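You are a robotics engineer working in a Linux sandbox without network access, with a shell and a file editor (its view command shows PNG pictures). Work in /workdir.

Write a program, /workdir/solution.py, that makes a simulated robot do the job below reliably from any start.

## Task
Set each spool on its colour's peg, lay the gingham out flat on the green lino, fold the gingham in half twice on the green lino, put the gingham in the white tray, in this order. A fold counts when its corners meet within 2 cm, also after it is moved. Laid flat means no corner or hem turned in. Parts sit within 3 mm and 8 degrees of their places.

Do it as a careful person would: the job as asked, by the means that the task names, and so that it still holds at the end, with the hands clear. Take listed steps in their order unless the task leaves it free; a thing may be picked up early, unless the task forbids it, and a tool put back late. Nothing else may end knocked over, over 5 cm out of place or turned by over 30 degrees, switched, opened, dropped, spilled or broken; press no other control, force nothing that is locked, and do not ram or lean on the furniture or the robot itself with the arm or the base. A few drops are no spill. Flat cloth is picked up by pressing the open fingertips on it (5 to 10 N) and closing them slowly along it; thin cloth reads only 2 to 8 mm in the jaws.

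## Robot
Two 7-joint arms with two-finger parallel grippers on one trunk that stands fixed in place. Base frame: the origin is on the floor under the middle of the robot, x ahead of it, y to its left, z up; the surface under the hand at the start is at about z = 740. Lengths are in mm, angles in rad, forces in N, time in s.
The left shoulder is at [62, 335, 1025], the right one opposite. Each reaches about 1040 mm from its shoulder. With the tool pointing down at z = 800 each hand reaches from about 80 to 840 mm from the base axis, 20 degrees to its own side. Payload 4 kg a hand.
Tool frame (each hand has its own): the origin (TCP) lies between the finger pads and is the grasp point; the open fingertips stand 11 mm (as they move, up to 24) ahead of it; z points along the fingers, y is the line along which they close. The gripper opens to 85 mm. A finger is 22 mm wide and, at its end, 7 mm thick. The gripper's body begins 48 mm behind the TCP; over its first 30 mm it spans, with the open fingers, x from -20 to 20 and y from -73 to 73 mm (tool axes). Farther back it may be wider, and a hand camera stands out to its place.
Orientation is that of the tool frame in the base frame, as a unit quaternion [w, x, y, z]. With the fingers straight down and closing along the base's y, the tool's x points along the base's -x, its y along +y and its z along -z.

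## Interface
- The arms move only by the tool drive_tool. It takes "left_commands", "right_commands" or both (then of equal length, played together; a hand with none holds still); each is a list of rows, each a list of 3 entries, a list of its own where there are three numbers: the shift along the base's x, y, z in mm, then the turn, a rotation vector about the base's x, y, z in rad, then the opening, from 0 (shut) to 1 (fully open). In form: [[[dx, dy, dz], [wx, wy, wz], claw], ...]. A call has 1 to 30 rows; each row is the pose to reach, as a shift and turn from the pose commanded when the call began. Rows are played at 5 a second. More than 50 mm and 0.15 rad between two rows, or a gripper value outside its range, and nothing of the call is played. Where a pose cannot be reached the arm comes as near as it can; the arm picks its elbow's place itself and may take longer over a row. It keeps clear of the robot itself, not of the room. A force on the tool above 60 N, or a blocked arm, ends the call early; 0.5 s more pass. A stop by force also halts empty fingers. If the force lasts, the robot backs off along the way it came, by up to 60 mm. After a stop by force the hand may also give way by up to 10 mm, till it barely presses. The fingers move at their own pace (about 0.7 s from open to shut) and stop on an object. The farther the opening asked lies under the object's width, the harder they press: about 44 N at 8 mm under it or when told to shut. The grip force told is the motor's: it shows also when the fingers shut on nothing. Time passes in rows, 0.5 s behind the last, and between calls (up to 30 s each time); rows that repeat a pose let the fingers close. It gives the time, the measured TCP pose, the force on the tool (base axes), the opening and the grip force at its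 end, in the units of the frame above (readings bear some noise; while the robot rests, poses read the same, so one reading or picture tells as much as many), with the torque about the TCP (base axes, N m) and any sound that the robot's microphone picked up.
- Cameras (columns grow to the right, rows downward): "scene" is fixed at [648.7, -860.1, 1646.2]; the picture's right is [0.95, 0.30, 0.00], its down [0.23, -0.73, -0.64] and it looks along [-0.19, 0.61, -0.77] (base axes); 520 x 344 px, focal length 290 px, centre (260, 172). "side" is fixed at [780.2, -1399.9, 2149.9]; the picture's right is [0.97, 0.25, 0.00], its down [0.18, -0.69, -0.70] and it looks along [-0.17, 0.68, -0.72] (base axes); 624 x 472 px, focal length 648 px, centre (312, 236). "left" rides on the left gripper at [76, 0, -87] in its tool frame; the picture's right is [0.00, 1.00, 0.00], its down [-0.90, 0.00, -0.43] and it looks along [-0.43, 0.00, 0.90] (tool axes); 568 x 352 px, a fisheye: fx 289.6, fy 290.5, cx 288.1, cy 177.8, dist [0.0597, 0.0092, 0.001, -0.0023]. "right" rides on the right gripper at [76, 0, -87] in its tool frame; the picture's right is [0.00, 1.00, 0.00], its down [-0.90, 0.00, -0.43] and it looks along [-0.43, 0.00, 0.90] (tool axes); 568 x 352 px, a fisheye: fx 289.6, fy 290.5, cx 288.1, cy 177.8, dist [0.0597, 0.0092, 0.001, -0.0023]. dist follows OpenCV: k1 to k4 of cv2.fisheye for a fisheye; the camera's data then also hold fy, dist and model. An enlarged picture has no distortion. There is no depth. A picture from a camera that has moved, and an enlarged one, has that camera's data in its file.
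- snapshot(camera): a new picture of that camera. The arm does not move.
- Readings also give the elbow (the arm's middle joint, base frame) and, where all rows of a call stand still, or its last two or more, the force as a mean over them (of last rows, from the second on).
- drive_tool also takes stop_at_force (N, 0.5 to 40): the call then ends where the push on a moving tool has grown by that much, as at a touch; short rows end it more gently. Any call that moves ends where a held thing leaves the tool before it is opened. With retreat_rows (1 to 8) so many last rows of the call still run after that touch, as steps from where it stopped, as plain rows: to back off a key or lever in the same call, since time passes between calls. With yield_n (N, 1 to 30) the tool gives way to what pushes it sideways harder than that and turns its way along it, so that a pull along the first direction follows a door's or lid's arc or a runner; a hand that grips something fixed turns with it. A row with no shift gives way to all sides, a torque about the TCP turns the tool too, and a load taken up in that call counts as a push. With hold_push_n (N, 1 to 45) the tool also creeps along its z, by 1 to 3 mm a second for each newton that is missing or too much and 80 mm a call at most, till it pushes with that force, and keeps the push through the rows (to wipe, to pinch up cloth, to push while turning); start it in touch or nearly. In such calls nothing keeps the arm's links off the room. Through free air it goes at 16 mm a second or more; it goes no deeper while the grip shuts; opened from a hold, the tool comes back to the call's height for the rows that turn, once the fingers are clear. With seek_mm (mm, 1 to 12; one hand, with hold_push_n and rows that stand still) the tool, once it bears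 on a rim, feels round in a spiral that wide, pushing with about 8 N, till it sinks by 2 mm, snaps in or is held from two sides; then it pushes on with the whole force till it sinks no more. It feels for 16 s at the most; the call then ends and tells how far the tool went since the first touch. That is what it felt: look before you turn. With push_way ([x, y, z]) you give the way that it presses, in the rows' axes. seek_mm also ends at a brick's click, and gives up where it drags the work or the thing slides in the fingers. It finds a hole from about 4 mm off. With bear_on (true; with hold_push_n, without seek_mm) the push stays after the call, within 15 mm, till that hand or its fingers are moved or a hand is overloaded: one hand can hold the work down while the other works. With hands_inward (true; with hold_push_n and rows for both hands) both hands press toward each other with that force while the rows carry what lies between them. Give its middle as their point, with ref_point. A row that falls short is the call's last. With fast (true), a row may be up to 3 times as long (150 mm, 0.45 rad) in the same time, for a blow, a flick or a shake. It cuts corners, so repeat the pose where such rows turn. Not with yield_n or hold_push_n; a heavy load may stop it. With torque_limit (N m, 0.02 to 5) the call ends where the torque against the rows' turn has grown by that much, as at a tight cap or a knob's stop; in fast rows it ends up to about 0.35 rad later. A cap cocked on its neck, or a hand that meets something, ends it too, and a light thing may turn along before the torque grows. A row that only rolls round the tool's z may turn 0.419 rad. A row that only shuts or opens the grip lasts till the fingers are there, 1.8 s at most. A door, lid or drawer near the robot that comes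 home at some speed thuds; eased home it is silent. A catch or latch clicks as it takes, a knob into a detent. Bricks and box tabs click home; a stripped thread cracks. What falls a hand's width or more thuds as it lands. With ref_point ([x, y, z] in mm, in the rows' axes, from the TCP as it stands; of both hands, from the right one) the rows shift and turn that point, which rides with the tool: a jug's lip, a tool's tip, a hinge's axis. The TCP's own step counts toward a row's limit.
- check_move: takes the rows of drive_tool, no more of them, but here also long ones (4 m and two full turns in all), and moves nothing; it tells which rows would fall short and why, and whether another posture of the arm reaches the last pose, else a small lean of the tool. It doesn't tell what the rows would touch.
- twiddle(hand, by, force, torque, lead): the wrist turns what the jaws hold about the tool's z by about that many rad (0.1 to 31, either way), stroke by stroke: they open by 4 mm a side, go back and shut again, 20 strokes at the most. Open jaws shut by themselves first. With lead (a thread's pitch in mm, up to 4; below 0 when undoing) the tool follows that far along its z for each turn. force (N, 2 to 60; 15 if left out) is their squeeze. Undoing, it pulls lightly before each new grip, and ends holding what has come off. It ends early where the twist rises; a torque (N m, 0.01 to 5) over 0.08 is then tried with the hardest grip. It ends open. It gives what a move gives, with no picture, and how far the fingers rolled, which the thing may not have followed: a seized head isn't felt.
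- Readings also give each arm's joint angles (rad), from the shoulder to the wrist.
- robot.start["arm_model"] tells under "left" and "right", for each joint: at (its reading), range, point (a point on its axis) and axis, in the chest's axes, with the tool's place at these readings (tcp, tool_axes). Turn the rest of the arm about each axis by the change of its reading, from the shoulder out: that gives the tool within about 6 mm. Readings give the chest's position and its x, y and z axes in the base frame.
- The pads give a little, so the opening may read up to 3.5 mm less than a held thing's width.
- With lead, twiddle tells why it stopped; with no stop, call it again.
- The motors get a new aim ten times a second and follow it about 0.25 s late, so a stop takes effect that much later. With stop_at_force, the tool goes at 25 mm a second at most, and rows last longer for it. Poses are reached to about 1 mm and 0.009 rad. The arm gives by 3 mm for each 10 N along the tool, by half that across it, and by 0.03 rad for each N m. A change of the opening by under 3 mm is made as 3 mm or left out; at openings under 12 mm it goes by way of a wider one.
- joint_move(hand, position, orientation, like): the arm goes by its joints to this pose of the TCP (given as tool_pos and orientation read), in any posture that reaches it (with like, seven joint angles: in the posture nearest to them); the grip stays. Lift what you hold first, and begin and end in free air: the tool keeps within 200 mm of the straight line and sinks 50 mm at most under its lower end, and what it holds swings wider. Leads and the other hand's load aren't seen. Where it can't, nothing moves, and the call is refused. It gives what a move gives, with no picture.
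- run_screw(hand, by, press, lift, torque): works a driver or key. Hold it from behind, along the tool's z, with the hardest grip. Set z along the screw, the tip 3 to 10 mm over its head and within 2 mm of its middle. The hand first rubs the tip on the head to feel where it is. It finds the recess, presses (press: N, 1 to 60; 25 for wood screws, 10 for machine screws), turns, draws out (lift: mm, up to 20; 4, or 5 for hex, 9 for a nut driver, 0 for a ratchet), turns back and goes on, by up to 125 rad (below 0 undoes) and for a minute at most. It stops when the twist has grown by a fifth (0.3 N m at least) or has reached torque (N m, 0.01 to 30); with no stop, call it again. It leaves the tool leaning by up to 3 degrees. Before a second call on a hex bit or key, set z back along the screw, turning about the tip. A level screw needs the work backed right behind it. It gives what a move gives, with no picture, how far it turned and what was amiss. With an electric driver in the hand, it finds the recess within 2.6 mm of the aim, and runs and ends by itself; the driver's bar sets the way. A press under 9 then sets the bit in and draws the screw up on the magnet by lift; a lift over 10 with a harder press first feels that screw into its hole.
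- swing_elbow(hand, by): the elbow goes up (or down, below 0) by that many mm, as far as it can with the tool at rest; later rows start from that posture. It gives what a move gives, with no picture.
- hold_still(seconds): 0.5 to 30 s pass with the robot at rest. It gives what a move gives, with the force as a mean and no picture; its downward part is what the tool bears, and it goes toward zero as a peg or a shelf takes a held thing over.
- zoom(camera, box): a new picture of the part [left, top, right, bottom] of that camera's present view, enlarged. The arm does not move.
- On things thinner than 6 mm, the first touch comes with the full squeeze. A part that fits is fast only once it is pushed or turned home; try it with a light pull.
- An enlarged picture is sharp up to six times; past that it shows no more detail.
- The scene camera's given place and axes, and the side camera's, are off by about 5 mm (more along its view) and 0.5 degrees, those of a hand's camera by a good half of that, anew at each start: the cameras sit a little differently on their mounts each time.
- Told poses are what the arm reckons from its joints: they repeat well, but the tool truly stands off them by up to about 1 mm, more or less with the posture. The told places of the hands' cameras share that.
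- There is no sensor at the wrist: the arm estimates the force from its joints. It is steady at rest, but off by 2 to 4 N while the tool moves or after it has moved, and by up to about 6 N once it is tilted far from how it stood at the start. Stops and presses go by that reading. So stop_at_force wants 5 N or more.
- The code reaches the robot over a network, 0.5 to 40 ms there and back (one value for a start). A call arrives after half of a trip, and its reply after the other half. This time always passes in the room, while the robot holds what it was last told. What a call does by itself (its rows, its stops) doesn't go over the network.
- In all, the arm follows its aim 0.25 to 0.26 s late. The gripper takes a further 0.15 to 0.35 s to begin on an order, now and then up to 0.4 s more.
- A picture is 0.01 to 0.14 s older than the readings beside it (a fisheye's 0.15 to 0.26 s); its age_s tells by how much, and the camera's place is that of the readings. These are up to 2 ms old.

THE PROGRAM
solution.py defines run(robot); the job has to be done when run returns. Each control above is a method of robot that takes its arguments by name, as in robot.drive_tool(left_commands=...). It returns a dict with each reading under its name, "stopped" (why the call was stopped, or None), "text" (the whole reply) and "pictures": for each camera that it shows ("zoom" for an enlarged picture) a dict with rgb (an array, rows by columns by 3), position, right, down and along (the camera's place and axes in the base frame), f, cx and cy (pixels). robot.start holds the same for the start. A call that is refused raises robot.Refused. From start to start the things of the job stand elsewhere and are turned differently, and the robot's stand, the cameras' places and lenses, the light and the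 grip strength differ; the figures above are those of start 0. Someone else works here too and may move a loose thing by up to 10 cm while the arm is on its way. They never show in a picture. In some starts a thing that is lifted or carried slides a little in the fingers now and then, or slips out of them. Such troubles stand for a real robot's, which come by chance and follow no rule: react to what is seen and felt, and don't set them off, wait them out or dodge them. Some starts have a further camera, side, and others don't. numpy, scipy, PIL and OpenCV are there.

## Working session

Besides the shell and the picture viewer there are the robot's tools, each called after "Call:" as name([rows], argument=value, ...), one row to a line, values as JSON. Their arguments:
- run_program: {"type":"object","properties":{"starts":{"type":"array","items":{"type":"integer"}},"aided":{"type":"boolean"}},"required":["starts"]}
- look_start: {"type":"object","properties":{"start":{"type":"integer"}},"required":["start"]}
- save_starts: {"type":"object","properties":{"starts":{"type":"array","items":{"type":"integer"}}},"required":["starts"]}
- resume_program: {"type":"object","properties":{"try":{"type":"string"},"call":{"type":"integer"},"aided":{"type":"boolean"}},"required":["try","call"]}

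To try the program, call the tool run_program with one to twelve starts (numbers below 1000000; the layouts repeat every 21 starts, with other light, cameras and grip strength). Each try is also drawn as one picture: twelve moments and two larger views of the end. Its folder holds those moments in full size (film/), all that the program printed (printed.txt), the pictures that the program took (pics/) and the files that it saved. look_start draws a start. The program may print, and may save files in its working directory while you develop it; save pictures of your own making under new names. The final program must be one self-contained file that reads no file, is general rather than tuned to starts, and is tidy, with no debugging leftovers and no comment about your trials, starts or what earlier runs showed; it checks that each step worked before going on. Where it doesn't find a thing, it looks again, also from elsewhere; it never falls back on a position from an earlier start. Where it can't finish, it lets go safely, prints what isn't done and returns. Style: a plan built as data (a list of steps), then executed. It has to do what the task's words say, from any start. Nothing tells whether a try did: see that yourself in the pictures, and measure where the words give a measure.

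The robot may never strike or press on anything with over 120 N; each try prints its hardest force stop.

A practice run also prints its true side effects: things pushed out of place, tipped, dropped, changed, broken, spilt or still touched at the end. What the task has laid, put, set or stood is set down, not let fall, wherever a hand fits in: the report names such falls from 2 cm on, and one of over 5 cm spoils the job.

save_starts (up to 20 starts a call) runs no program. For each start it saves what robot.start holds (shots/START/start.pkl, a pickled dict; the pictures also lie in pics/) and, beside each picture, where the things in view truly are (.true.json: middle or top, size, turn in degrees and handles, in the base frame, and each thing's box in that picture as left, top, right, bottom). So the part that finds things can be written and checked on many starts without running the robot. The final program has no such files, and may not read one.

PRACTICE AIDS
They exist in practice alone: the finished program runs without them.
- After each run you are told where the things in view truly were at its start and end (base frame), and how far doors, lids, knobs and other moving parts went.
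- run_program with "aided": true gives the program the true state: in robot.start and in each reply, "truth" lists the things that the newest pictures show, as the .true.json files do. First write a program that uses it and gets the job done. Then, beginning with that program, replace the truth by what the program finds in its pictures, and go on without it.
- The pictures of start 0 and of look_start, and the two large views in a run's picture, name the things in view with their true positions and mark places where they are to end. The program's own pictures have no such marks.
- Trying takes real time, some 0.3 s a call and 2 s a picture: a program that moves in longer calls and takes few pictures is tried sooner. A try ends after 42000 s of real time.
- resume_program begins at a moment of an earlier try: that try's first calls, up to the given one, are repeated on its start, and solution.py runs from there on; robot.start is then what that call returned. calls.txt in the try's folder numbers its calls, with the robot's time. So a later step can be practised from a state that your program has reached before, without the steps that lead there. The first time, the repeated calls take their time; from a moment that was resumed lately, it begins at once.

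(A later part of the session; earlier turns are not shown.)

Call:
run_program(starts=[124,125,126,127,128,129,130,131,132,133,134,135], aided=true)

```text
start 124: the program ran to its end; ended at 1304 s after 657 calls; force stops 0; side effects: cover fabric is still touched; picture: runs/089_start124/film.png
truly, at the start (base frame, mm): red linen spool middle [392.0, 276.0, 769.0], turned -135.0 degrees; green linen spool middle [541.0, 287.0, 769.0], turned 42.0 degrees; blue linen spool middle [246.0, 334.0, 769.0], turned -114.0 degrees; yellow linen spool middle [333.0, 307.0, 769.0], turned -90.0 degrees; black linen spool middle [472.0, 300.0, 769.0], turned 100.0 degrees; gingham middle [674.0, 358.0, 760.0], its own corners [[694.0, 324.0, 741.0], [689.0, 229.0, 757.0], [726.0, 262.0, 765.0], [578.0, 420.0, 741.0]], 23% lying open; green lino top [490.0, 15.0, 740.0], turned -90.0 degrees; fabric tray top [369.0, -353.0, 744.0], turned -94.0 degrees; thread stand middle [393.0, 395.0, 772.0], turned -90.0 degrees; thread board middle [393.0, 355.0, 744.0], turned -90.0 degrees
truly, at the end (base frame, mm): red linen spool middle [271.0, 397.0, 787.0], turned -110.0 degrees; green linen spool middle [332.0, 396.0, 787.0], turned 42.0 degrees; blue linen spool middle [392.0, 396.0, 787.0], turned -174.0 degrees; yellow linen spool middle [451.0, 396.0, 787.0], turned -68.0 degrees; black linen spool middle [512.0, 397.0, 787.0], turned 112.0 degrees; gingham middle [518.0, 97.0, 752.0], its own corners [[289.0, 15.0, 741.0], [547.0, 30.0, 750.0], [671.0, 257.0, 748.0], [526.0, 87.0, 747.0]], 40% lying open; green lino top [490.0, 15.0, 740.0], turned -90.0 degrees; fabric tray top [369.0, -353.0, 744.0], turned -94.0 degrees; binding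 leaflet middle [882.0, 250.0, 873.0], turned -90.0 degrees; thread board middle [393.0, 355.0, 744.0], turned -90.0 degrees; thread stand middle [392.0, 397.0, 772.0], turned -90.0 degrees; wing nut middle [527.0, -520.0, 751.0], turned -10.0 degrees; black collar middle [495.0, -565.0, 746.0], turned -90.0 degrees; white tray middle [369.0, -353.0, 755.0], turned -94.0 degrees; red journal middle [565.0, -645.0, 801.0], turned -180.0 degrees; black collar middle [560.0, -565.0, 746.0], turned -90.0 degrees

start 125: the program ran to its end; ended at 1302 s after 700 calls; force stops 0; side effects: none; picture: runs/089_start125/film.png
truly, at the start (base frame, mm): red linen spool middle [404.0, 137.0, 754.0], turned -7.0 degrees; green linen spool middle [627.0, 175.0, 754.0], turned 87.0 degrees; blue linen spool middle [323.0, 207.0, 769.0], turned -90.0 degrees; yellow linen spool middle [496.0, 157.0, 761.0], turned -144.0 degrees; black linen spool middle [503.0, 207.0, 769.0], turned -90.0 degrees; gingham middle [745.0, 250.0, 761.0], its own corners [[762.0, 220.0, 744.0], [780.0, 125.0, 754.0], [784.0, 146.0, 776.0], [677.0, 355.0, 741.0]], 24% lying open; green lino top [540.0, -85.0, 740.0], turned -90.0 degrees; fabric tray top [462.0, -389.0, 744.0], turned -94.0 degrees; thread stand middle [443.0, 295.0, 772.0], turned -90.0 degrees; thread board middle [443.0, 255.0, 744.0], turned -90.0 degrees; white tray middle [462.0, -389.0, 755.0], turned -94.0 degrees
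truly, at the end (base frame, mm): red linen spool middle [326.0, 296.0, 787.0], turned -159.0 degrees; green linen spool middle [386.0, 296.0, 787.0], turned -113.0 degrees; blue linen spool middle [446.0, 296.0, 787.0], turned 0.0 degrees; yellow linen spool middle [506.0, 296.0, 787.0], turned -67.0 degrees; black linen spool middle [566.0, 296.0, 787.0], turned 0.0 degrees; gingham middle [663.0, 31.0, 750.0], its own corners [[554.0, 159.0, 743.0], [566.0, 83.0, 749.0], [688.0, -215.0, 741.0], [533.0, 32.0, 741.0]], 37% lying open; green lino top [540.0, -85.0, 740.0], turned -90.0 degrees; fabric tray top [461.0, -406.0, 744.0], turned -94.0 degrees; white tray middle [461.0, -406.0, 755.0], turned -94.0 degrees; thread stand middle [446.0, 296.0, 772.0], turned -90.0 degrees; wing nut middle [577.0, -620.0, 751.0], turned -10.0 degrees; thread board middle [443.0, 255.0, 744.0], turned -90.0 degrees; black collar middle [545.0, -665.0, 746.0], turned -90.0 degrees; wing nut middle [642.0, -620.0, 751.0], turned 7.0 degrees; black collar middle [610.0, -665.0, 746.0], turned -90.0 degrees; red journal middle [615.0, -745.0, 801.0], turned -180.0 degrees

start 126: the program ran to its end; ended at 695 s after 455 calls; force stops 0; side effects: none; picture: runs/089_start126/film.png
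truly, at the start (base frame, mm): red linen spool middle [565.0, 176.0, 769.0], turned 163.0 degrees; green linen spool middle [574.0, 238.0, 769.0], turned -177.0 degrees; blue linen spool middle [334.0, 231.0, 769.0], turned -153.0 degrees; yellow linen spool middle [383.0, 207.0, 769.0], turned -90.0 degrees; black linen spool middle [503.0, 207.0, 769.0], turned -90.0 degrees; gingham middle [723.0, 247.0, 761.0], its own corners [[741.0, 226.0, 743.0], [740.0, 115.0, 752.0], [776.0, 162.0, 754.0], [647.0, 346.0, 741.0]], 26% lying open; green lino top [540.0, -85.0, 740.0], turned -90.0 degrees; fabric tray top [432.0, -390.0, 744.0], turned -80.0 degrees; thread stand middle [443.0, 295.0, 772.0], turned -90.0 degrees; thread board middle [443.0, 255.0, 744.0], turned -90.0 degrees; white tray middle [432.0, -390.0, 755.0], turned -80.0 degrees; yellow painting t-shirt middle [716.0, -410.0, 775.0], its own corners (two of the hem, then the upper outer ends) [[797.0, -414.0, 742.0], [721.0, -433.0, 741.0], [700.0, -311.0, 741.0], [777.0, -483.0, 743.0]], the middle of its top edge [624.0, -357.0, 742.0], 17% lying open
truly, at the end (base frame, mm): red linen spool middle [325.0, 296.0, 787.0], turned 178.0 degrees; green linen spool middle [386.0, 296.0, 787.0], turned -102.0 degrees; blue linen spool middle [445.0, 296.0, 787.0], turned -93.0 degrees; yellow linen spool middle [505.0, 296.0, 787.0], turned -68.0 degrees; black linen spool middle [565.0, 296.0, 787.0], turned -61.0 degrees; gingham middle [723.0, 247.0, 761.0], its own corners [[741.0, 226.0, 743.0], [740.0, 115.0, 752.0], [776.0, 162.0, 754.0], [647.0, 346.0, 741.0]], 26% lying open; green lino top [540.0, -85.0, 740.0], turned -90.0 degrees; fabric tray top [432.0, -390.0, 744.0], turned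 -80.0 degrees; white tray middle [432.0, -390.0, 755.0], turned -80.0 degrees; thread stand middle [445.0, 296.0, 772.0], turned -90.0 degrees; wing nut middle [577.0, -620.0, 751.0], turned -10.0 degrees; thread board middle [443.0, 255.0, 744.0], turned -90.0 degrees; black collar middle [545.0, -665.0, 746.0], turned -90.0 degrees; wing nut middle [642.0, -620.0, 751.0], turned 7.0 degrees; black collar middle [610.0, -665.0, 746.0], turned -90.0 degrees; red journal middle [615.0, -745.0, 801.0], turned -180.0 degrees

start 127: the program ran to its end; ended at 1304 s after 857 calls; force stops 0; side effects: none; picture: runs/089_start127/film.png
truly, at the start (base frame, mm): red linen spool middle [443.0, 257.0, 769.0], turned -90.0 degrees; green linen spool middle [572.0, 240.0, 769.0], turned -147.0 degrees; blue linen spool middle [291.0, 243.0, 769.0], turned -75.0 degrees; yellow linen spool middle [385.0, 226.0, 769.0], turned -132.0 degrees; black linen spool middle [503.0, 257.0, 769.0], turned -90.0 degrees; gingham middle [727.0, 241.0, 766.0], its own corners [[738.0, 214.0, 751.0], [773.0, 113.0, 759.0], [767.0, 150.0, 770.0], [643.0, 315.0, 742.0]], 17% lying open; green lino top [540.0, -35.0, 740.0], turned -90.0 degrees; fabric tray top [425.0, -282.0, 744.0], turned -101.0 degrees; white tray middle [425.0, -282.0, 755.0], turned -101.0 degrees; thread stand middle [443.0, 345.0, 772.0], turned -90.0 degrees; thread board middle [443.0, 305.0, 744.0], turned -90.0 degrees
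truly, at the end (base frame, mm): red linen spool middle [224.0, 139.0, 780.0], turned 103.0 degrees; green linen spool middle [273.0, 174.0, 783.0], turned -153.0 degrees; blue linen spool middle [321.0, 209.0, 786.0], turned -30.0 degrees; yellow linen spool middle [370.0, 244.0, 789.0], turned -135.0 degrees; black linen spool middle [419.0, 279.0, 791.0], turned -80.0 degrees; gingham middle [727.0, 241.0, 766.0], its own corners [[738.0, 214.0, 751.0], [773.0, 113.0, 759.0], [767.0, 150.0, 770.0], [643.0, 315.0, 742.0]], 17% lying open; green lino top [540.0, -35.0, 740.0], turned -90.0 degrees; fabric tray top [425.0, -282.0, 744.0], turned -101.0 degrees; white tray middle [425.0, -282.0, 755.0], turned -101.0 degrees; thread board middle [443.0, 305.0, 744.0], turned -90.0 degrees; yellow painting t-shirt middle [716.0, -360.0, 775.0], its own corners (two of the hem, then the upper outer ends) [[797.0, -365.0, 742.0], [721.0, -383.0, 741.0], [700.0, -262.0, 741.0], [777.0, -433.0, 743.0]], the middle of its top edge [624.0, -307.0, 742.0], 17% lying open

start 128: the program ran to its end; ended at 1305 s after 649 calls; force stops 0; side effects: cover fabric is still touched; picture: runs/089_start128/film.png
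truly, at the start (base frame, mm): red linen spool middle [493.0, 257.0, 769.0], turned -90.0 degrees; green linen spool middle [660.0, 212.0, 765.0], turned 92.0 degrees; blue linen spool middle [345.0, 234.0, 769.0], turned 107.0 degrees; yellow linen spool middle [433.0, 257.0, 769.0], turned -90.0 degrees; black linen spool middle [553.0, 257.0, 769.0], turned -90.0 degrees; gingham middle [795.0, 300.0, 761.0], its own corners [[812.0, 270.0, 744.0], [830.0, 175.0, 754.0], [834.0, 196.0, 776.0], [727.0, 405.0, 741.0]], 24% lying open; green lino top [590.0, -35.0, 740.0], turned -90.0 degrees; fabric tray top [474.0, -397.0, 744.0], turned -83.0 degrees; thread stand middle [493.0, 345.0, 772.0], turned -90.0 degrees; thread board middle [493.0, 305.0, 744.0], turned -90.0 degrees; white tray middle [474.0, -397.0, 755.0], turned -83.0 degrees
truly, at the end (base frame, mm): red linen spool middle [373.0, 343.0, 787.0], turned -73.0 degrees; green linen spool middle [433.0, 343.0, 787.0], turned 180.0 degrees; blue linen spool middle [493.0, 343.0, 787.0], turned 119.0 degrees; yellow linen spool middle [553.0, 343.0, 787.0], turned -74.0 degrees; black linen spool middle [613.0, 344.0, 787.0], turned -62.0 degrees; gingham middle [525.0, -1.0, 743.0], its own corners [[384.0, -186.0, 741.0], [386.0, 165.0, 747.0], [678.0, 187.0, 744.0], [676.0, -151.0, 741.0]], 86% lying open; green lino top [590.0, -35.0, 740.0], turned -90.0 degrees; fabric tray top [474.0, -397.0, 744.0], turned -83.0 degrees; thread board middle [493.0, 305.0, 744.0], turned -90.0 degrees; thread stand middle [493.0, 344.0, 772.0], turned -90.0 degrees; yellow painting t-shirt middle [766.0, -360.0, 775.0], its own corners (two of the hem, then the upper outer ends) [[847.0, -364.0, 742.0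], [771.0, -383.0, 741.0], [750.0, -261.0, 741.0], [827.0, -433.0, 743.0]], the middle of its top edge [674.0, -307.0, 742.0], 17% lying open; white tray middle [474.0, -397.0, 755.0], turned -83.0 degrees; binding leaflet middle [982.0, 200.0, 873.0], turned -90.0 degrees; mailer leaflet middle [982.0, -270.0, 873.0], turned -90.0 degrees; wing nut middle [627.0, -570.0, 751.0], turned -10.0 degrees; wing nut middle [692.0, -570.0, 751.0], turned 7.0 degrees

start 129: the program ran to its end; ended at 1303 s after 670 calls; force stops 0; side effects: cover fabric is still touched; picture: runs/089_start129/film.png
truly, at the start (base frame, mm): red linen spool middle [467.0, 180.0, 769.0], turned -33.0 degrees; green linen spool middle [593.0, 149.0, 769.0], turned 59.0 degrees; blue linen spool middle [528.0, 172.0, 769.0], turned -179.0 degrees; yellow linen spool middle [383.0, 157.0, 769.0], turned -90.0 degrees; black linen spool middle [509.0, 128.0, 769.0], turned 93.0 degrees; gingham middle [745.0, 200.0, 761.0], its own corners [[762.0, 170.0, 744.0], [780.0, 75.0, 754.0], [784.0, 96.0, 776.0], [677.0, 305.0, 741.0]], 24% lying open; green lino top [540.0, -135.0, 740.0], turned -90.0 degrees; fabric tray top [403.0, -512.0, 744.0], turned -93.0 degrees; thread stand middle [443.0, 245.0, 772.0], turned -90.0 degrees; thread board middle [443.0, 205.0, 744.0], turned -90.0 degrees; yellow painting t-shirt middle [716.0, -460.0, 775.0], its own corners (two of the hem, then the upper outer ends) [[797.0, -464.0, 742.0], [721.0, -483.0, 741.0], [700.0, -361.0, 741.0], [777.0, -533.0, 743.0]], the middle of its top edge [625.0, -407.0, 742.0], 17% lying open
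truly, at the end (base frame, mm): red linen spool middle [320.0, 245.0, 787.0], turned 22.0 degrees; green linen spool middle [381.0, 245.0, 787.0], turned 66.0 degrees; blue linen spool middle [440.0, 245.0, 787.0], turned -89.0 degrees; yellow linen spool middle [500.0, 245.0, 787.0], turned -61.0 degrees; black linen spool middle [561.0, 245.0, 787.0], turned 112.0 degrees; gingham middle [513.0, -110.0, 752.0], its own corners [[343.0, -296.0, 741.0], [654.0, -297.0, 770.0], [649.0, 77.0, 763.0], [366.0, 47.0, 745.0]], 84% lying open; green lino top [540.0, -135.0, 740.0], turned -90.0 degrees; fabric tray top [403.0, -512.0, 744.0], turned -93.0 degrees; yellow painting t-shirt middle [716.0, -460.0, 775.0], its own corners (two of the hem, then the upper outer ends) [[797.0, -464.0, 742.0], [721.0, -483.0, 741.0], [700.0, -361.0, 741.0], [777.0, -533.0, 743.0]], the middle of its top edge [625.0, -407.0, 742.0], 17% lying open; thread board middle [443.0, 205.0, 744.0], turned -90.0 degrees; thread stand middle [441.0, 245.0, 772.0], turned -90.0 degrees; binding leaflet middle [932.0, 100.0, 873.0], turned -90.0 degrees; white tray middle [403.0, -512.0, 755.0], turned -93.0 degrees; mailer leaflet middle [932.0, -370.0, 873.0], turned -90.0 degrees; wing nut middle [642.0, -670.0, 751.0], turned 7.0 degrees; wing nut middle [577.0, -670.0, 751.0], turned -10.0 degrees

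start 130: the program ran to its end; ended at 1301 s after 690 calls; force stops 0; side effects: cover fabric is still touched; picture: runs/089_start130/film.png
truly, at the start (base frame, mm): red linen spool middle [379.0, 232.0, 769.0], turned 12.0 degrees; green linen spool middle [465.0, 138.0, 754.0], turned -167.0 degrees; blue linen spool middle [530.0, 192.0, 769.0], turned -166.0 degrees; yellow linen spool middle [333.0, 207.0, 769.0], turned -90.0 degrees; black linen spool middle [240.0, 156.0, 764.0], turned 125.0 degrees; gingham middle [675.0, 192.0, 767.0], its own corners [[686.0, 162.0, 742.0], [698.0, 64.0, 761.0], [712.0, 87.0, 771.0], [597.0, 295.0, 743.0]], 16% lying open; green lino top [490.0, -85.0, 740.0], turned -90.0 degrees; fabric tray top [360.0, -432.0, 744.0], turned -98.0 degrees; thread stand middle [393.0, 295.0, 772.0], turned -90.0 degrees; thread board middle [393.0, 255.0, 744.0], turned -90.0 degrees
truly, at the end (base frame, mm): red linen spool middle [270.0, 298.0, 787.0], turned 103.0 degrees; green linen spool middle [330.0, 297.0, 787.0], turned -113.0 degrees; blue linen spool middle [389.0, 298.0, 787.0], turned -158.0 degrees; yellow linen spool middle [449.0, 298.0, 787.0], turned 23.0 degrees; black linen spool middle [509.0, 298.0, 787.0], turned -157.0 degrees; gingham middle [210.0, -53.0, 1045.0], its own corners [[214.0, -81.0, 900.0], [211.0, -137.0, 1012.0], [199.0, -167.0, 1057.0], [236.0, -89.0, 987.0]], 12% lying open; green lino top [490.0, -85.0, 740.0], turned -90.0 degrees; fabric tray top [360.0, -432.0, 744.0], turned -98.0 degrees

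start 131: the program ran to its end; ended at 1303 s after 686 calls; force stops 0; side effects: none; picture: runs/089_start131/film.png
truly, at the start (base frame, mm): red linen spool middle [406.0, 126.0, 769.0], turned -19.0 degrees; green linen spool middle [507.0, 123.0, 769.0], turned -77.0 degrees; blue linen spool middle [243.0, 76.0, 769.0], turned -35.0 degrees; yellow linen spool middle [333.0, 107.0, 769.0], turned -90.0 degrees; black linen spool middle [586.0, 40.0, 754.0], turned -175.0 degrees; gingham middle [695.0, 150.0, 761.0], its own corners [[712.0, 119.0, 744.0], [730.0, 25.0, 754.0], [734.0, 46.0, 776.0], [627.0, 255.0, 741.0]], 24% lying open; green lino top [490.0, -185.0, 740.0], turned -90.0 degrees; fabric tray top [417.0, -521.0, 744.0], turned -88.0 degrees; thread stand middle [393.0, 195.0, 772.0], turned -90.0 degrees; thread board middle [393.0, 155.0, 744.0], turned -90.0 degrees; yellow painting t-shirt middle [666.0, -510.0, 775.0], its own corners (two of the hem, then the upper outer ends) [[747.0, -515.0, 742.0], [671.0, -533.0, 741.0], [650.0, -412.0, 741.0], [727.0, -583.0, 743.0]], the middle of its top edge [574.0, -457.0, 742.0], 17% lying open; white tray middle [417.0, -521.0, 755.0], turned -88.0 degrees
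truly, at the end (base frame, mm): red linen spool middle [274.0, 196.0, 787.0], turned 68.0 degrees; green linen spool middle [333.0, 196.0, 787.0], turned 15.0 degrees; blue linen spool middle [394.0, 196.0, 787.0], turned 24.0 degrees; yellow linen spool middle [452.0, 196.0, 787.0], turned -69.0 degrees; black linen spool middle [513.0, 196.0, 787.0], turned 68.0 degrees; gingham middle [516.0, -154.0, 743.0], its own corners [[677.0, -335.0, 741.0], [689.0, 8.0, 755.0], [334.0, 21.0, 749.0], [334.0, -331.0, 745.0]], 92% lying open; green lino top [490.0, -185.0, 740.0], turned -90.0 degrees; fabric tray top [417.0, -521.0, 744.0], turned -88.0 degrees; white tray middle [417.0, -521.0, 755.0], turned -88.0 degrees; yellow painting t-shirt middle [666.0, -510.0, 775.0], its own corners (two of the hem, then the upper outer ends) [[747.0, -515.0, 742.0], [671.0, -533.0, 741.0], [650.0, -412.0, 741.0], [727.0, -583.0, 743.0]], the middle of its top edge [574.0, -457.0, 742.0], 17% lying open; thread stand middle [393.0, 196.0, 772.0], turned -90.0 degrees; wing nut middle [527.0, -720.0, 751.0], turned -10.0 degrees

start 132: the program ran to its end; ended at 1301 s after 687 calls; force stops 0; side effects: none; picture: runs/089_start132/film.png
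truly, at the start (base frame, mm): red linen spool middle [443.0, 207.0, 769.0], turned -90.0 degrees; green linen spool middle [596.0, 129.0, 754.0], turned 179.0 degrees; blue linen spool middle [323.0, 207.0, 769.0], turned -90.0 degrees; yellow linen spool middle [374.0, 236.0, 769.0], turned 98.0 degrees; black linen spool middle [503.0, 207.0, 769.0], turned -90.0 degrees; gingham middle [729.0, 203.0, 760.0], its own corners [[753.0, 173.0, 741.0], [737.0, 76.0, 755.0], [762.0, 111.0, 757.0], [608.0, 318.0, 742.0]], 27% lying open; green lino top [540.0, -85.0, 740.0], turned -90.0 degrees; fabric tray top [441.0, -406.0, 744.0], turned -84.0 degrees; thread stand middle [443.0, 295.0, 772.0], turned -90.0 degrees; thread board middle [443.0, 255.0, 744.0], turned -90.0 degrees; white tray middle [441.0, -406.0, 755.0], turned -84.0 degrees
truly, at the end (base frame, mm): red linen spool middle [321.0, 294.0, 787.0], turned -66.0 degrees; green linen spool middle [382.0, 294.0, 787.0], turned -24.0 degrees; blue linen spool middle [442.0, 294.0, 787.0], turned -90.0 degrees; yellow linen spool middle [502.0, 294.0, 787.0], turned -172.0 degrees; black linen spool middle [562.0, 295.0, 787.0], turned -69.0 degrees; gingham middle [534.0, -62.0, 756.0], its own corners [[502.0, -104.0, 756.0], [721.0, -162.0, 741.0], [529.0, -124.0, 742.0], [438.0, 77.0, 741.0]], 34% lying open; green lino top [540.0, -85.0, 740.0], turned -90.0 degrees; fabric tray top [441.0, -406.0, 744.0], turned -84.0 degrees; yellow painting t-shirt middle [716.0, -410.0, 775.0], its own corners (two of the hem, then the upper outer ends) [[797.0, -414.0, 742.0], [721.0, -433.0, 741.0], [700.0, -311.0, 741.0], [777.0, -483.0, 743.0]], the middle of its top edge [624.0, -357.0, 742.0], 17%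 lying open; mailer leaflet middle [932.0, -320.0, 873.0], turned -90.0 degrees; white tray middle [441.0, -406.0, 755.0], turned -84.0 degrees; thread stand middle [442.0, 295.0, 772.0], turned -90.0 degrees; thread board middle [443.0, 255.0, 744.0], turned -90.0 degrees; wing nut middle [707.0, -620.0, 751.0], turned -2.0 degrees; wing nut middle [642.0, -620.0, 751.0], turned 7.0 degrees; binding leaflet middle [932.0, 150.0, 873.0], turned -90.0 degrees

start 133: the program ran to its end; ended at 1300 s after 704 calls; force stops 0; side effects: cover fabric is still touched; picture: runs/089_start133/film.png
truly, at the start (base frame, mm): red linen spool middle [436.0, 149.0, 769.0], turned -4.0 degrees; green linen spool middle [572.0, 90.0, 754.0], turned 7.0 degrees; blue linen spool middle [299.0, 155.0, 769.0], turned -113.0 degrees; yellow linen spool middle [358.0, 141.0, 769.0], turned 163.0 degrees; black linen spool middle [503.0, 157.0, 769.0], turned -90.0 degrees; gingham middle [727.0, 223.0, 763.0], its own corners [[744.0, 183.0, 750.0], [766.0, 83.0, 760.0], [809.0, 230.0, 760.0], [624.0, 319.0, 741.0]], 20% lying open; green lino top [540.0, -135.0, 740.0], turned -90.0 degrees; fabric tray top [437.0, -394.0, 744.0], turned -93.0 degrees; thread stand middle [443.0, 245.0, 772.0], turned -90.0 degrees; thread board middle [443.0, 205.0, 744.0], turned -90.0 degrees; white tray middle [437.0, -394.0, 755.0], turned -93.0 degrees
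truly, at the end (base frame, mm): red linen spool middle [323.0, 245.0, 787.0], turned 11.0 degrees; green linen spool middle [383.0, 244.0, 787.0], turned -158.0 degrees; blue linen spool middle [443.0, 245.0, 787.0], turned -83.0 degrees; yellow linen spool middle [503.0, 244.0, 787.0], turned -122.0 degrees; black linen spool middle [563.0, 244.0, 787.0], turned -69.0 degrees; gingham middle [664.0, -89.0, 749.0], its own corners [[460.0, -116.0, 746.0], [663.0, -284.0, 747.0], [652.0, -163.0, 747.0], [682.0, 94.0, 773.0]], 54% lying open; green lino top [540.0, -135.0, 740.0], turned -90.0 degrees; fabric tray top [435.0, -439.0, 744.0], turned -93.0 degrees; yellow painting t-shirt middle [716.0, -460.0, 775.0], its own corners (two of the hem, then the upper outer ends) [[797.0, -464.0, 742.0], [721.0, -483.0, 741.0], [700.0, -361.0, 741.0], [777.0, -533.0, 743.0]], the middle of its top edge [625.0, -407.0, 742.0], 17% lying open; binding leaflet middle [932.0, 100.0, 873.0], turned -90.0 degrees; mailer leaflet middle [932.0, -370.0, 873.0], turned -90.0 degrees; white tray middle [435.0, -439.0, 755.0], turned -93.0 degrees; thread board middle [443.0, 205.0, 744.0], turned -90.0 degrees; thread stand middle [443.0, 245.0, 772.0], turned -90.0 degrees; binding board middle [745.0, -135.0, 417.0], turned -90.0 degrees

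start 134: the program ran to its end; ended at 1305 s after 635 calls; force stops 0; side effects: cover fabric is still touched; picture: runs/089_start134/film.png
truly, at the start (base frame, mm): red linen spool middle [493.0, 207.0, 769.0], turned -90.0 degrees; green linen spool middle [641.0, 231.0, 769.0], turned -14.0 degrees; blue linen spool middle [373.0, 207.0, 769.0], turned -90.0 degrees; yellow linen spool middle [433.0, 207.0, 769.0], turned -90.0 degrees; black linen spool middle [553.0, 207.0, 769.0], turned -90.0 degrees; gingham middle [778.0, 235.0, 759.0], its own corners [[781.0, 200.0, 742.0], [794.0, 108.0, 756.0], [798.0, 100.0, 763.0], [672.0, 289.0, 741.0]], 27% lying open; green lino top [590.0, -85.0, 740.0], turned -90.0 degrees; fabric tray top [476.0, -430.0, 744.0], turned -73.0 degrees; thread stand middle [493.0, 295.0, 772.0], turned -90.0 degrees; thread board middle [493.0, 255.0, 744.0], turned -90.0 degrees; white tray middle [476.0, -430.0, 755.0], turned -73.0 degrees
truly, at the end (base frame, mm): red linen spool middle [371.0, 298.0, 787.0], turned -67.0 degrees; green linen spool middle [431.0, 298.0, 787.0], turned 23.0 degrees; blue linen spool middle [490.0, 297.0, 787.0], turned -66.0 degrees; yellow linen spool middle [551.0, 297.0, 787.0], turned -68.0 degrees; black linen spool middle [610.0, 297.0, 787.0], turned -69.0 degrees; gingham middle [505.0, -55.0, 751.0], its own corners [[646.0, 131.0, 764.0], [647.0, -215.0, 777.0], [331.0, -239.0, 741.0], [318.0, 113.0, 741.0]], 89% lying open; green lino top [590.0, -85.0, 740.0], turned -90.0 degrees; fabric tray top [476.0, -430.0, 744.0], turned -73.0 degrees; thread board middle [493.0, 255.0, 744.0], turned -90.0 degrees; thread stand middle [491.0, 297.0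, 772.0], turned -90.0 degrees; yellow painting t-shirt middle [766.0, -410.0, 775.0], its own corners (two of the hem, then the upper outer ends) [[847.0, -415.0, 742.0], [771.0, -433.0, 741.0], [750.0, -312.0, 741.0], [827.0, -483.0, 743.0]], the middle of its top edge [674.0, -357.0, 742.0], 17% lying open; white tray middle [476.0, -430.0, 755.0], turned -73.0 degrees; binding leaflet middle [982.0, 150.0, 873.0], turned -90.0 degrees; mailer leaflet middle [982.0, -320.0, 873.0], turned -90.0 degrees; wing nut middle [627.0, -620.0, 751.0], turned -10.0 degrees; wing nut middle [692.0, -620.0, 751.0], turned 7.0 degrees

start 135: the program ran to its end; ended at 1302 s after 675 calls; force stops 0; side effects: cover fabric is still touched; picture: runs/089_start135/film.png
truly, at the start (base frame, mm): red linen spool middle [447.0, 190.0, 769.0], turned 72.0 degrees; green linen spool middle [593.0, 197.0, 769.0], turned 20.0 degrees; blue linen spool middle [356.0, 139.0, 754.0], turned 2.0 degrees; yellow linen spool middle [374.0, 224.0, 769.0], turned -147.0 degrees; black linen spool middle [513.0, 202.0, 769.0], turned -173.0 degrees; gingham middle [730.0, 224.0, 760.0], its own corners [[737.0, 207.0, 741.0], [744.0, 97.0, 750.0], [775.0, 126.0, 746.0], [611.0, 340.0, 741.0]], 28% lying open; green lino top [540.0, -85.0, 740.0], turned -90.0 degrees; fabric tray top [415.0, -396.0, 744.0], turned -81.0 degrees; thread stand middle [443.0, 295.0, 772.0], turned -90.0 degrees; thread board middle [443.0, 255.0, 744.0], turned -90.0 degrees
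truly, at the end (base frame, mm): red linen spool middle [322.0, 294.0, 787.0], turned 87.0 degrees; green linen spool middle [381.0, 295.0, 787.0], turned 5.0 degrees; blue linen spool middle [441.0, 295.0, 787.0], turned 68.0 degrees; yellow linen spool middle [501.0, 295.0, 787.0], turned -69.0 degrees; black linen spool middle [562.0, 295.0, 787.0], turned -157.0 degrees; gingham middle [415.0, -404.0, 749.0], its own corners [[480.0, -297.0, 748.0], [477.0, -299.0, 746.0], [485.0, -306.0, 745.0], [480.0, -300.0, 749.0]], 25% lying open; green lino top [540.0, -85.0, 740.0], turned -90.0 degrees; fabric tray top [419.0, -417.0, 744.0], turned -81.0 degrees; white tray middle [419.0, -417.0, 755.0], turned -81.0 degrees; wing nut middle [577.0, -620.0, 751.0], turned -10.0 degrees; black collar middle [545.0, -665.0, 746.0], turned -90.0 degrees; wing nut middle [642.0, -620.0, 751.0], turned 7.0 degrees; black collar middle [610.0, -665.0, 746.0], turned -90.0 degrees; yellow painting t-shirt middle [716.0, -410.0, 775.0], its own corners (two of the hem, then the upper outer ends) [[797.0, -415.0, 742.0], [721.0, -433.0, 741.0], [700.0, -312.0, 741.0], [777.0, -483.0, 743.0]], the middle of its top edge [624.0, -357.0, 742.0], 17% lying open; black collar middle [675.0, -665.0, 746.0], turned -90.0 degrees; wing nut middle [707.0, -620.0, 751.0], turned -2.0 degrees
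```

```bash
cd /workdir && python3 dev/fine.py 089 && python3 dev/sum.py 89 | cut -c1-700
```

```text
124 (266@511:90) v1<95/12 v2>102/14 v3<96/13 v4<36/33 (480@950:82) v2<99/19 v3>97/10 v4<97/9 v5>92/7 (592@1154:57) v0<90/6 (646@1272:63)
125 (310@550:82) v1<104/6! v2>101/5 v3<105/6! v4>102/6 v5<100/5 v6>102/5 v0<104/4! v1>101/5 v2<98/6 v3>101/5 v4<100/6 v5>98/8 (667@1220:60)
126 
127 
128 (219@368:49) v4<80/10 (531@1098:74) v0<88/32 v1>88/10 v2<97/37 v3>90/9 v4<92/14
129 (244@437:34) v6>80/26 v0<101/18 v1<102/18 v2<100/18 v3<94/23 v4>88/4 (570@1123:84) v3<101/16 v4>102/18 v5>102/17 v6>103/17
130 (237@405:85) v6<103/7! v0>102/3! v1<99/5 v2>104/5! v3<98/10 (418@757:90) v6<103/5! v0>100/6! v1<99/7 v2>96/4 v3<101/7! (609@1126:82) v6<103/5! (668@1247:25)
131 (217@380:68) v0<96/28 v1>100/8 v2<95/5 v3>95/8 v4<92/9 v5>99/14 v6<100/7! v0>101/6! v1<99/5 v2>93/7 v3<99/8 v4>93/7 v5<97/7 (549@1049:82) v0<99/13 v1>96/6 v2<95/10 v3>99/8 v4<95/14 v5>96/9
132 (339@648:85) v3<99/18 v4>101/7 v5<101/5 v6>104/6! v0<103/5! v1>100/12 v2<100/6 v3>103/8 v4<98/17 v5>100/8 (605@1144:67) v0<102/12 v1>96/8 v2<98/5
133 (237@406:86) v2<98/17 v3>100/10 v4<99/12 v5>100/6 v6<103/9 v0>103/11 v1<101/7 v2>99/4 v3<103/11 v4>98/11 (504@905:90) v6<104/6! v0>97/9 v1<102/7 v2>104/7! (668@1217:47)
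134 (557@1152:74) v0<96/19 v1>103/10 v2<95/11
135 (381@740:88) v1<100/7 v2>99/6 v3<102/5 v4>100/5 v5<98/7 v6>101/5 v0<100/5 v1>99/9 (604@1167:87) v3<104/5!
var 0 from open 5 / 8 from rough 0 / 7
var 1 from open 0 / 13 from rough 1 / 4
var 2 from open 2 / 15 from rough 0 / 3
var 3 from open 2 / 14 from rough 1 / 4
var 4 from open 0 / 14 from rough 0 / 2
var 5 from open 0 / 10 from rough 0 / 1
var 6 from open 2 / 6 from rough 4 / 5
089_start124 L19 |make@189 |lay@216 s2/20 heap tr tr ^ ^ ^ s52/24 tr ^ ^ s90/26 ^ s95/12 ^ s102/14 ^ s96/13 ^ s36/33 tr ^ s36/32 <393:gingham: the cloth is not in the fingers> s35/35 tr ^ ^ s64/18 tr ^ s82/34 ^ s99/19 ^ s97/10 ^ s97/9 ^ s92/7 <577:gingham: the cloth is not in the fingers> tr s57/36 ^ s90/6 tr ^ s63/35 tr <657:ABORT> t1304
089_start125 L20 <30:spools: the fingers missed the spool> |make@337 |lay@388 s27/44 heap tr tr ^ ^ s82/30 ^ s104/6 ^ s101/5 ^ s105/6 ^ s102/6 ^ s100/5 ^ s102/5 ^ s104/4 ^ s101/5 ^ s98/6 ^ s101/5 ^ s100/6 ^ s98/8 tr ^ ^ s44/373 tr ^ ^ s60/28 tr ^ NOK694 <694:gingham: a pose is out of reach> <694:ABORT> t1291
089_start126 L0 |make@197 <141:could not make room on the lino: the tray is not in sight> |make@253 <177:could not make room on the lino: the tray is not in sight> |make@306 <213:could not make room on the lino: the tray is not in sight> |make@361 <249:could not make room on the lino: the tray is not in sight> |make@416 <285:could not make room on the lino: the tray is not in sight> |make@470 <321:could not make room on the lino: the tray is not in sight> |make@524 <357:could not make room on the lino: the tray is not in sight> |make@580 <393:could not make room on the lino: the tray is not in sight> |make@638 <429:could not make room on the lino: the tray is not in sight> <429:not done: mak
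089_start127 L1 NOK61 <61:spools: the pegs are not in sight> <130:spools: a spool would not go on its peg> NOK191 <191:spools: a spool is no longer where it was seen> <191:spools: a spool is no longer where it was seen> <191:spools: a spool is no longer where it was seen> <191:spools: a spool is no longer where it was seen> <191:spools: a spool is no longer where it was seen> <191:spools: a spool is no longer where it was seen> <191:spools: a spool is no longer where it was seen> <191:spools: a spool is no longer where it was seen> <191:could not set each spool on its peg: not on their pegs: red,> NOK387 <387:spools: a spool would not go on its peg> <387:spools: a spool is no longer where it
089_start128 L2 |make@214 |lay@239 s28/35 tr ^ ^ s49/40 ^ s80/10 NOK251 <251:gingham: the cloth is not in the fingers> tr s42/35 tr NOK288 <288:gingham: stopped in row 19 (right hand): the held thing left> tr s32/43 tr ^ s46/65 tr ^ NOK359 <359:gingham: a pose is out of reach> s60/19 tr ^ ^ s65/14 tr <432:gingham: no second corner is free> tr s39/39 heap tr <455:gingham: no second corner is free> tr s30/31 tr ^ s33/35 tr ^ s74/20 ^ s88/32 ^ s88/10 ^ s97/37 ^ s90/9 ^ s92/14 <646:ABORT> t1296
089_start129 L3 |make@195 |lay@219 s26/40 heap tr NOK180 <180:gingham: stopped in row 18 (right hand): the held thing left> s20/24 heap tr tr NOK223 ^ <230:gingham: no second corner is free> tr s34/40 ^ s80/26 ^ s101/18 ^ s102/18 ^ s100/18 ^ s94/23 ^ s88/4 <385:gingham: the cloth is not in the fingers> tr s43/26 tr ^ ^ s74/41 NOK455 <455:gingham: the cloth is not in the fingers> tr s42/47 tr ^ ^ <510:gingham: the cloth is not in the fingers> tr s37/39 tr ^ ^ s84/22 ^ s101/16 ^ s102/18 ^ s102/17 ^ s103/17 ^ <669:ABORT> t1297
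089_start130 L4 <30:spools: the fingers missed the spool> |make@289 |lay@312 s17/29 tr ^ s85/15 ^ s103/7 ^ s102/3 ^ s99/5 ^ s104/5 ^ s98/10 <356:gingham: the cloth is not in the fingers> tr s48/107 tr ^ ^ s90/14 ^ s103/5 ^ s100/6 ^ s99/7 ^ s96/4 ^ s101/7 <537:gingham: the cloth is not in the fingers> tr s37/34 heap tr tr ^ ^ s82/18 ^ s103/5 |fold@1164 F(d-1,1 b-3,7 f5)=23 |fold@1196 NOK652 <652:could not fold it in half again: the cloth is not in the fin> tr |lay@1240 s25/23 tr <689:ABORT> t1296
089_start131 L5 |make@225 |lay@249 s27/51 heap tr tr ^ s68/16 ^ s96/28 ^ s100/8 ^ s95/5 ^ s95/8 ^ s92/9 ^ s99/14 ^ s100/7 ^ s101/6 ^ s99/5 ^ s93/7 ^ s99/8 ^ s93/7 ^ s97/7 tr ^ ^ s82/54 ^ s99/13 ^ s96/6 ^ s95/10 ^ s99/8 ^ s95/14 ^ s96/9 <685:ABORT> t1299
089_start132 L6 |make@228 |lay@253 s30/92 heap tr tr ^ ^ ^ s61/40 tr ^ ^ ^ s36/12 tr ^ s85/19 ^ s99/18 ^ s101/7 ^ s101/5 ^ s104/6 ^ s103/5 ^ s100/12 ^ s100/6 ^ s103/8 ^ s98/17 ^ s100/8 tr ^ ^ s67/22 ^ s102/12 ^ s96/8 ^ s98/5 <680:gingham: the cloth is not in the fingers> tr <686:ABORT> t1300
089_start133 L7 <30:spools: the fingers missed the spool> |make@240 |lay@292 s4/14 heap tr tr ^ s86/32 ^ s98/17 ^ s100/10 ^ s99/12 ^ s100/6 ^ s103/9 ^ s103/11 ^ s101/7 ^ s99/4 ^ s103/11 ^ s98/11 tr ^ ^ s90/6 ^ s104/6 ^ s97/9 ^ s102/7 ^ s104/7 |fold@1055 F(d2,-0 b0,2 f6)=8 |fold@1088 F(d54,49 b-6,48 f48)=152 <628:could not fold it in half again: the corners do not meet> |lay@1139 s34/51 tr ^ s47/29 tr ^ <704:ABORT> t1300
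089_start134 L8 |make@184 |lay@208 s30/32 heap tr <166:gingham: no second corner is free> tr s28/31 tr ^ ^ s66/20 <236:gingham: the cloth is not in the fingers> tr s38/88 tr ^ s48/58 tr ^ s46/57 tr ^ s33/21 NOK354 <354:gingham: the cloth is not in the fingers> tr s51/47 tr ^ ^ ^ s82/45 ^ NOK442 <442:gingham: stopped in row 24 (right hand): the held thing left> tr s36/56 tr ^ s37/103 tr ^ NOK514 <514:gingham: a pose is out of reach> s59/20 tr ^ s74/14 ^ s96/19 ^ s103/10 ^ s95/11 ^ <634:ABORT> t1300
089_start135 L9 |make@225 |lay@277 s32/34 tr ^ ^ s58/17 tr ^ ^ s87/4 ^ NOK301 <301:gingham: stopped in row 9 (right hand): the held thing left > tr s44/99 NOK322 <322:gingham: a pose is out of reach> NOK324 NOK326 NOK328 s44/98 tr ^ ^ s88/8 ^ s100/7 ^ s99/6 ^ s102/5 ^ s100/5 ^ s98/7 ^ s101/5 ^ s100/5 ^ s99/9 tr ^ ^ s87/11 ^ s104/5 |fold@1201 F(d0,2 b-2,1 f5)=8 |fold@1234 F(d7,7 b4,2 f5)=12 |put@1272 F(d7,6 b5,3 f5)=12 T443 <673:ABORT> t1296
```

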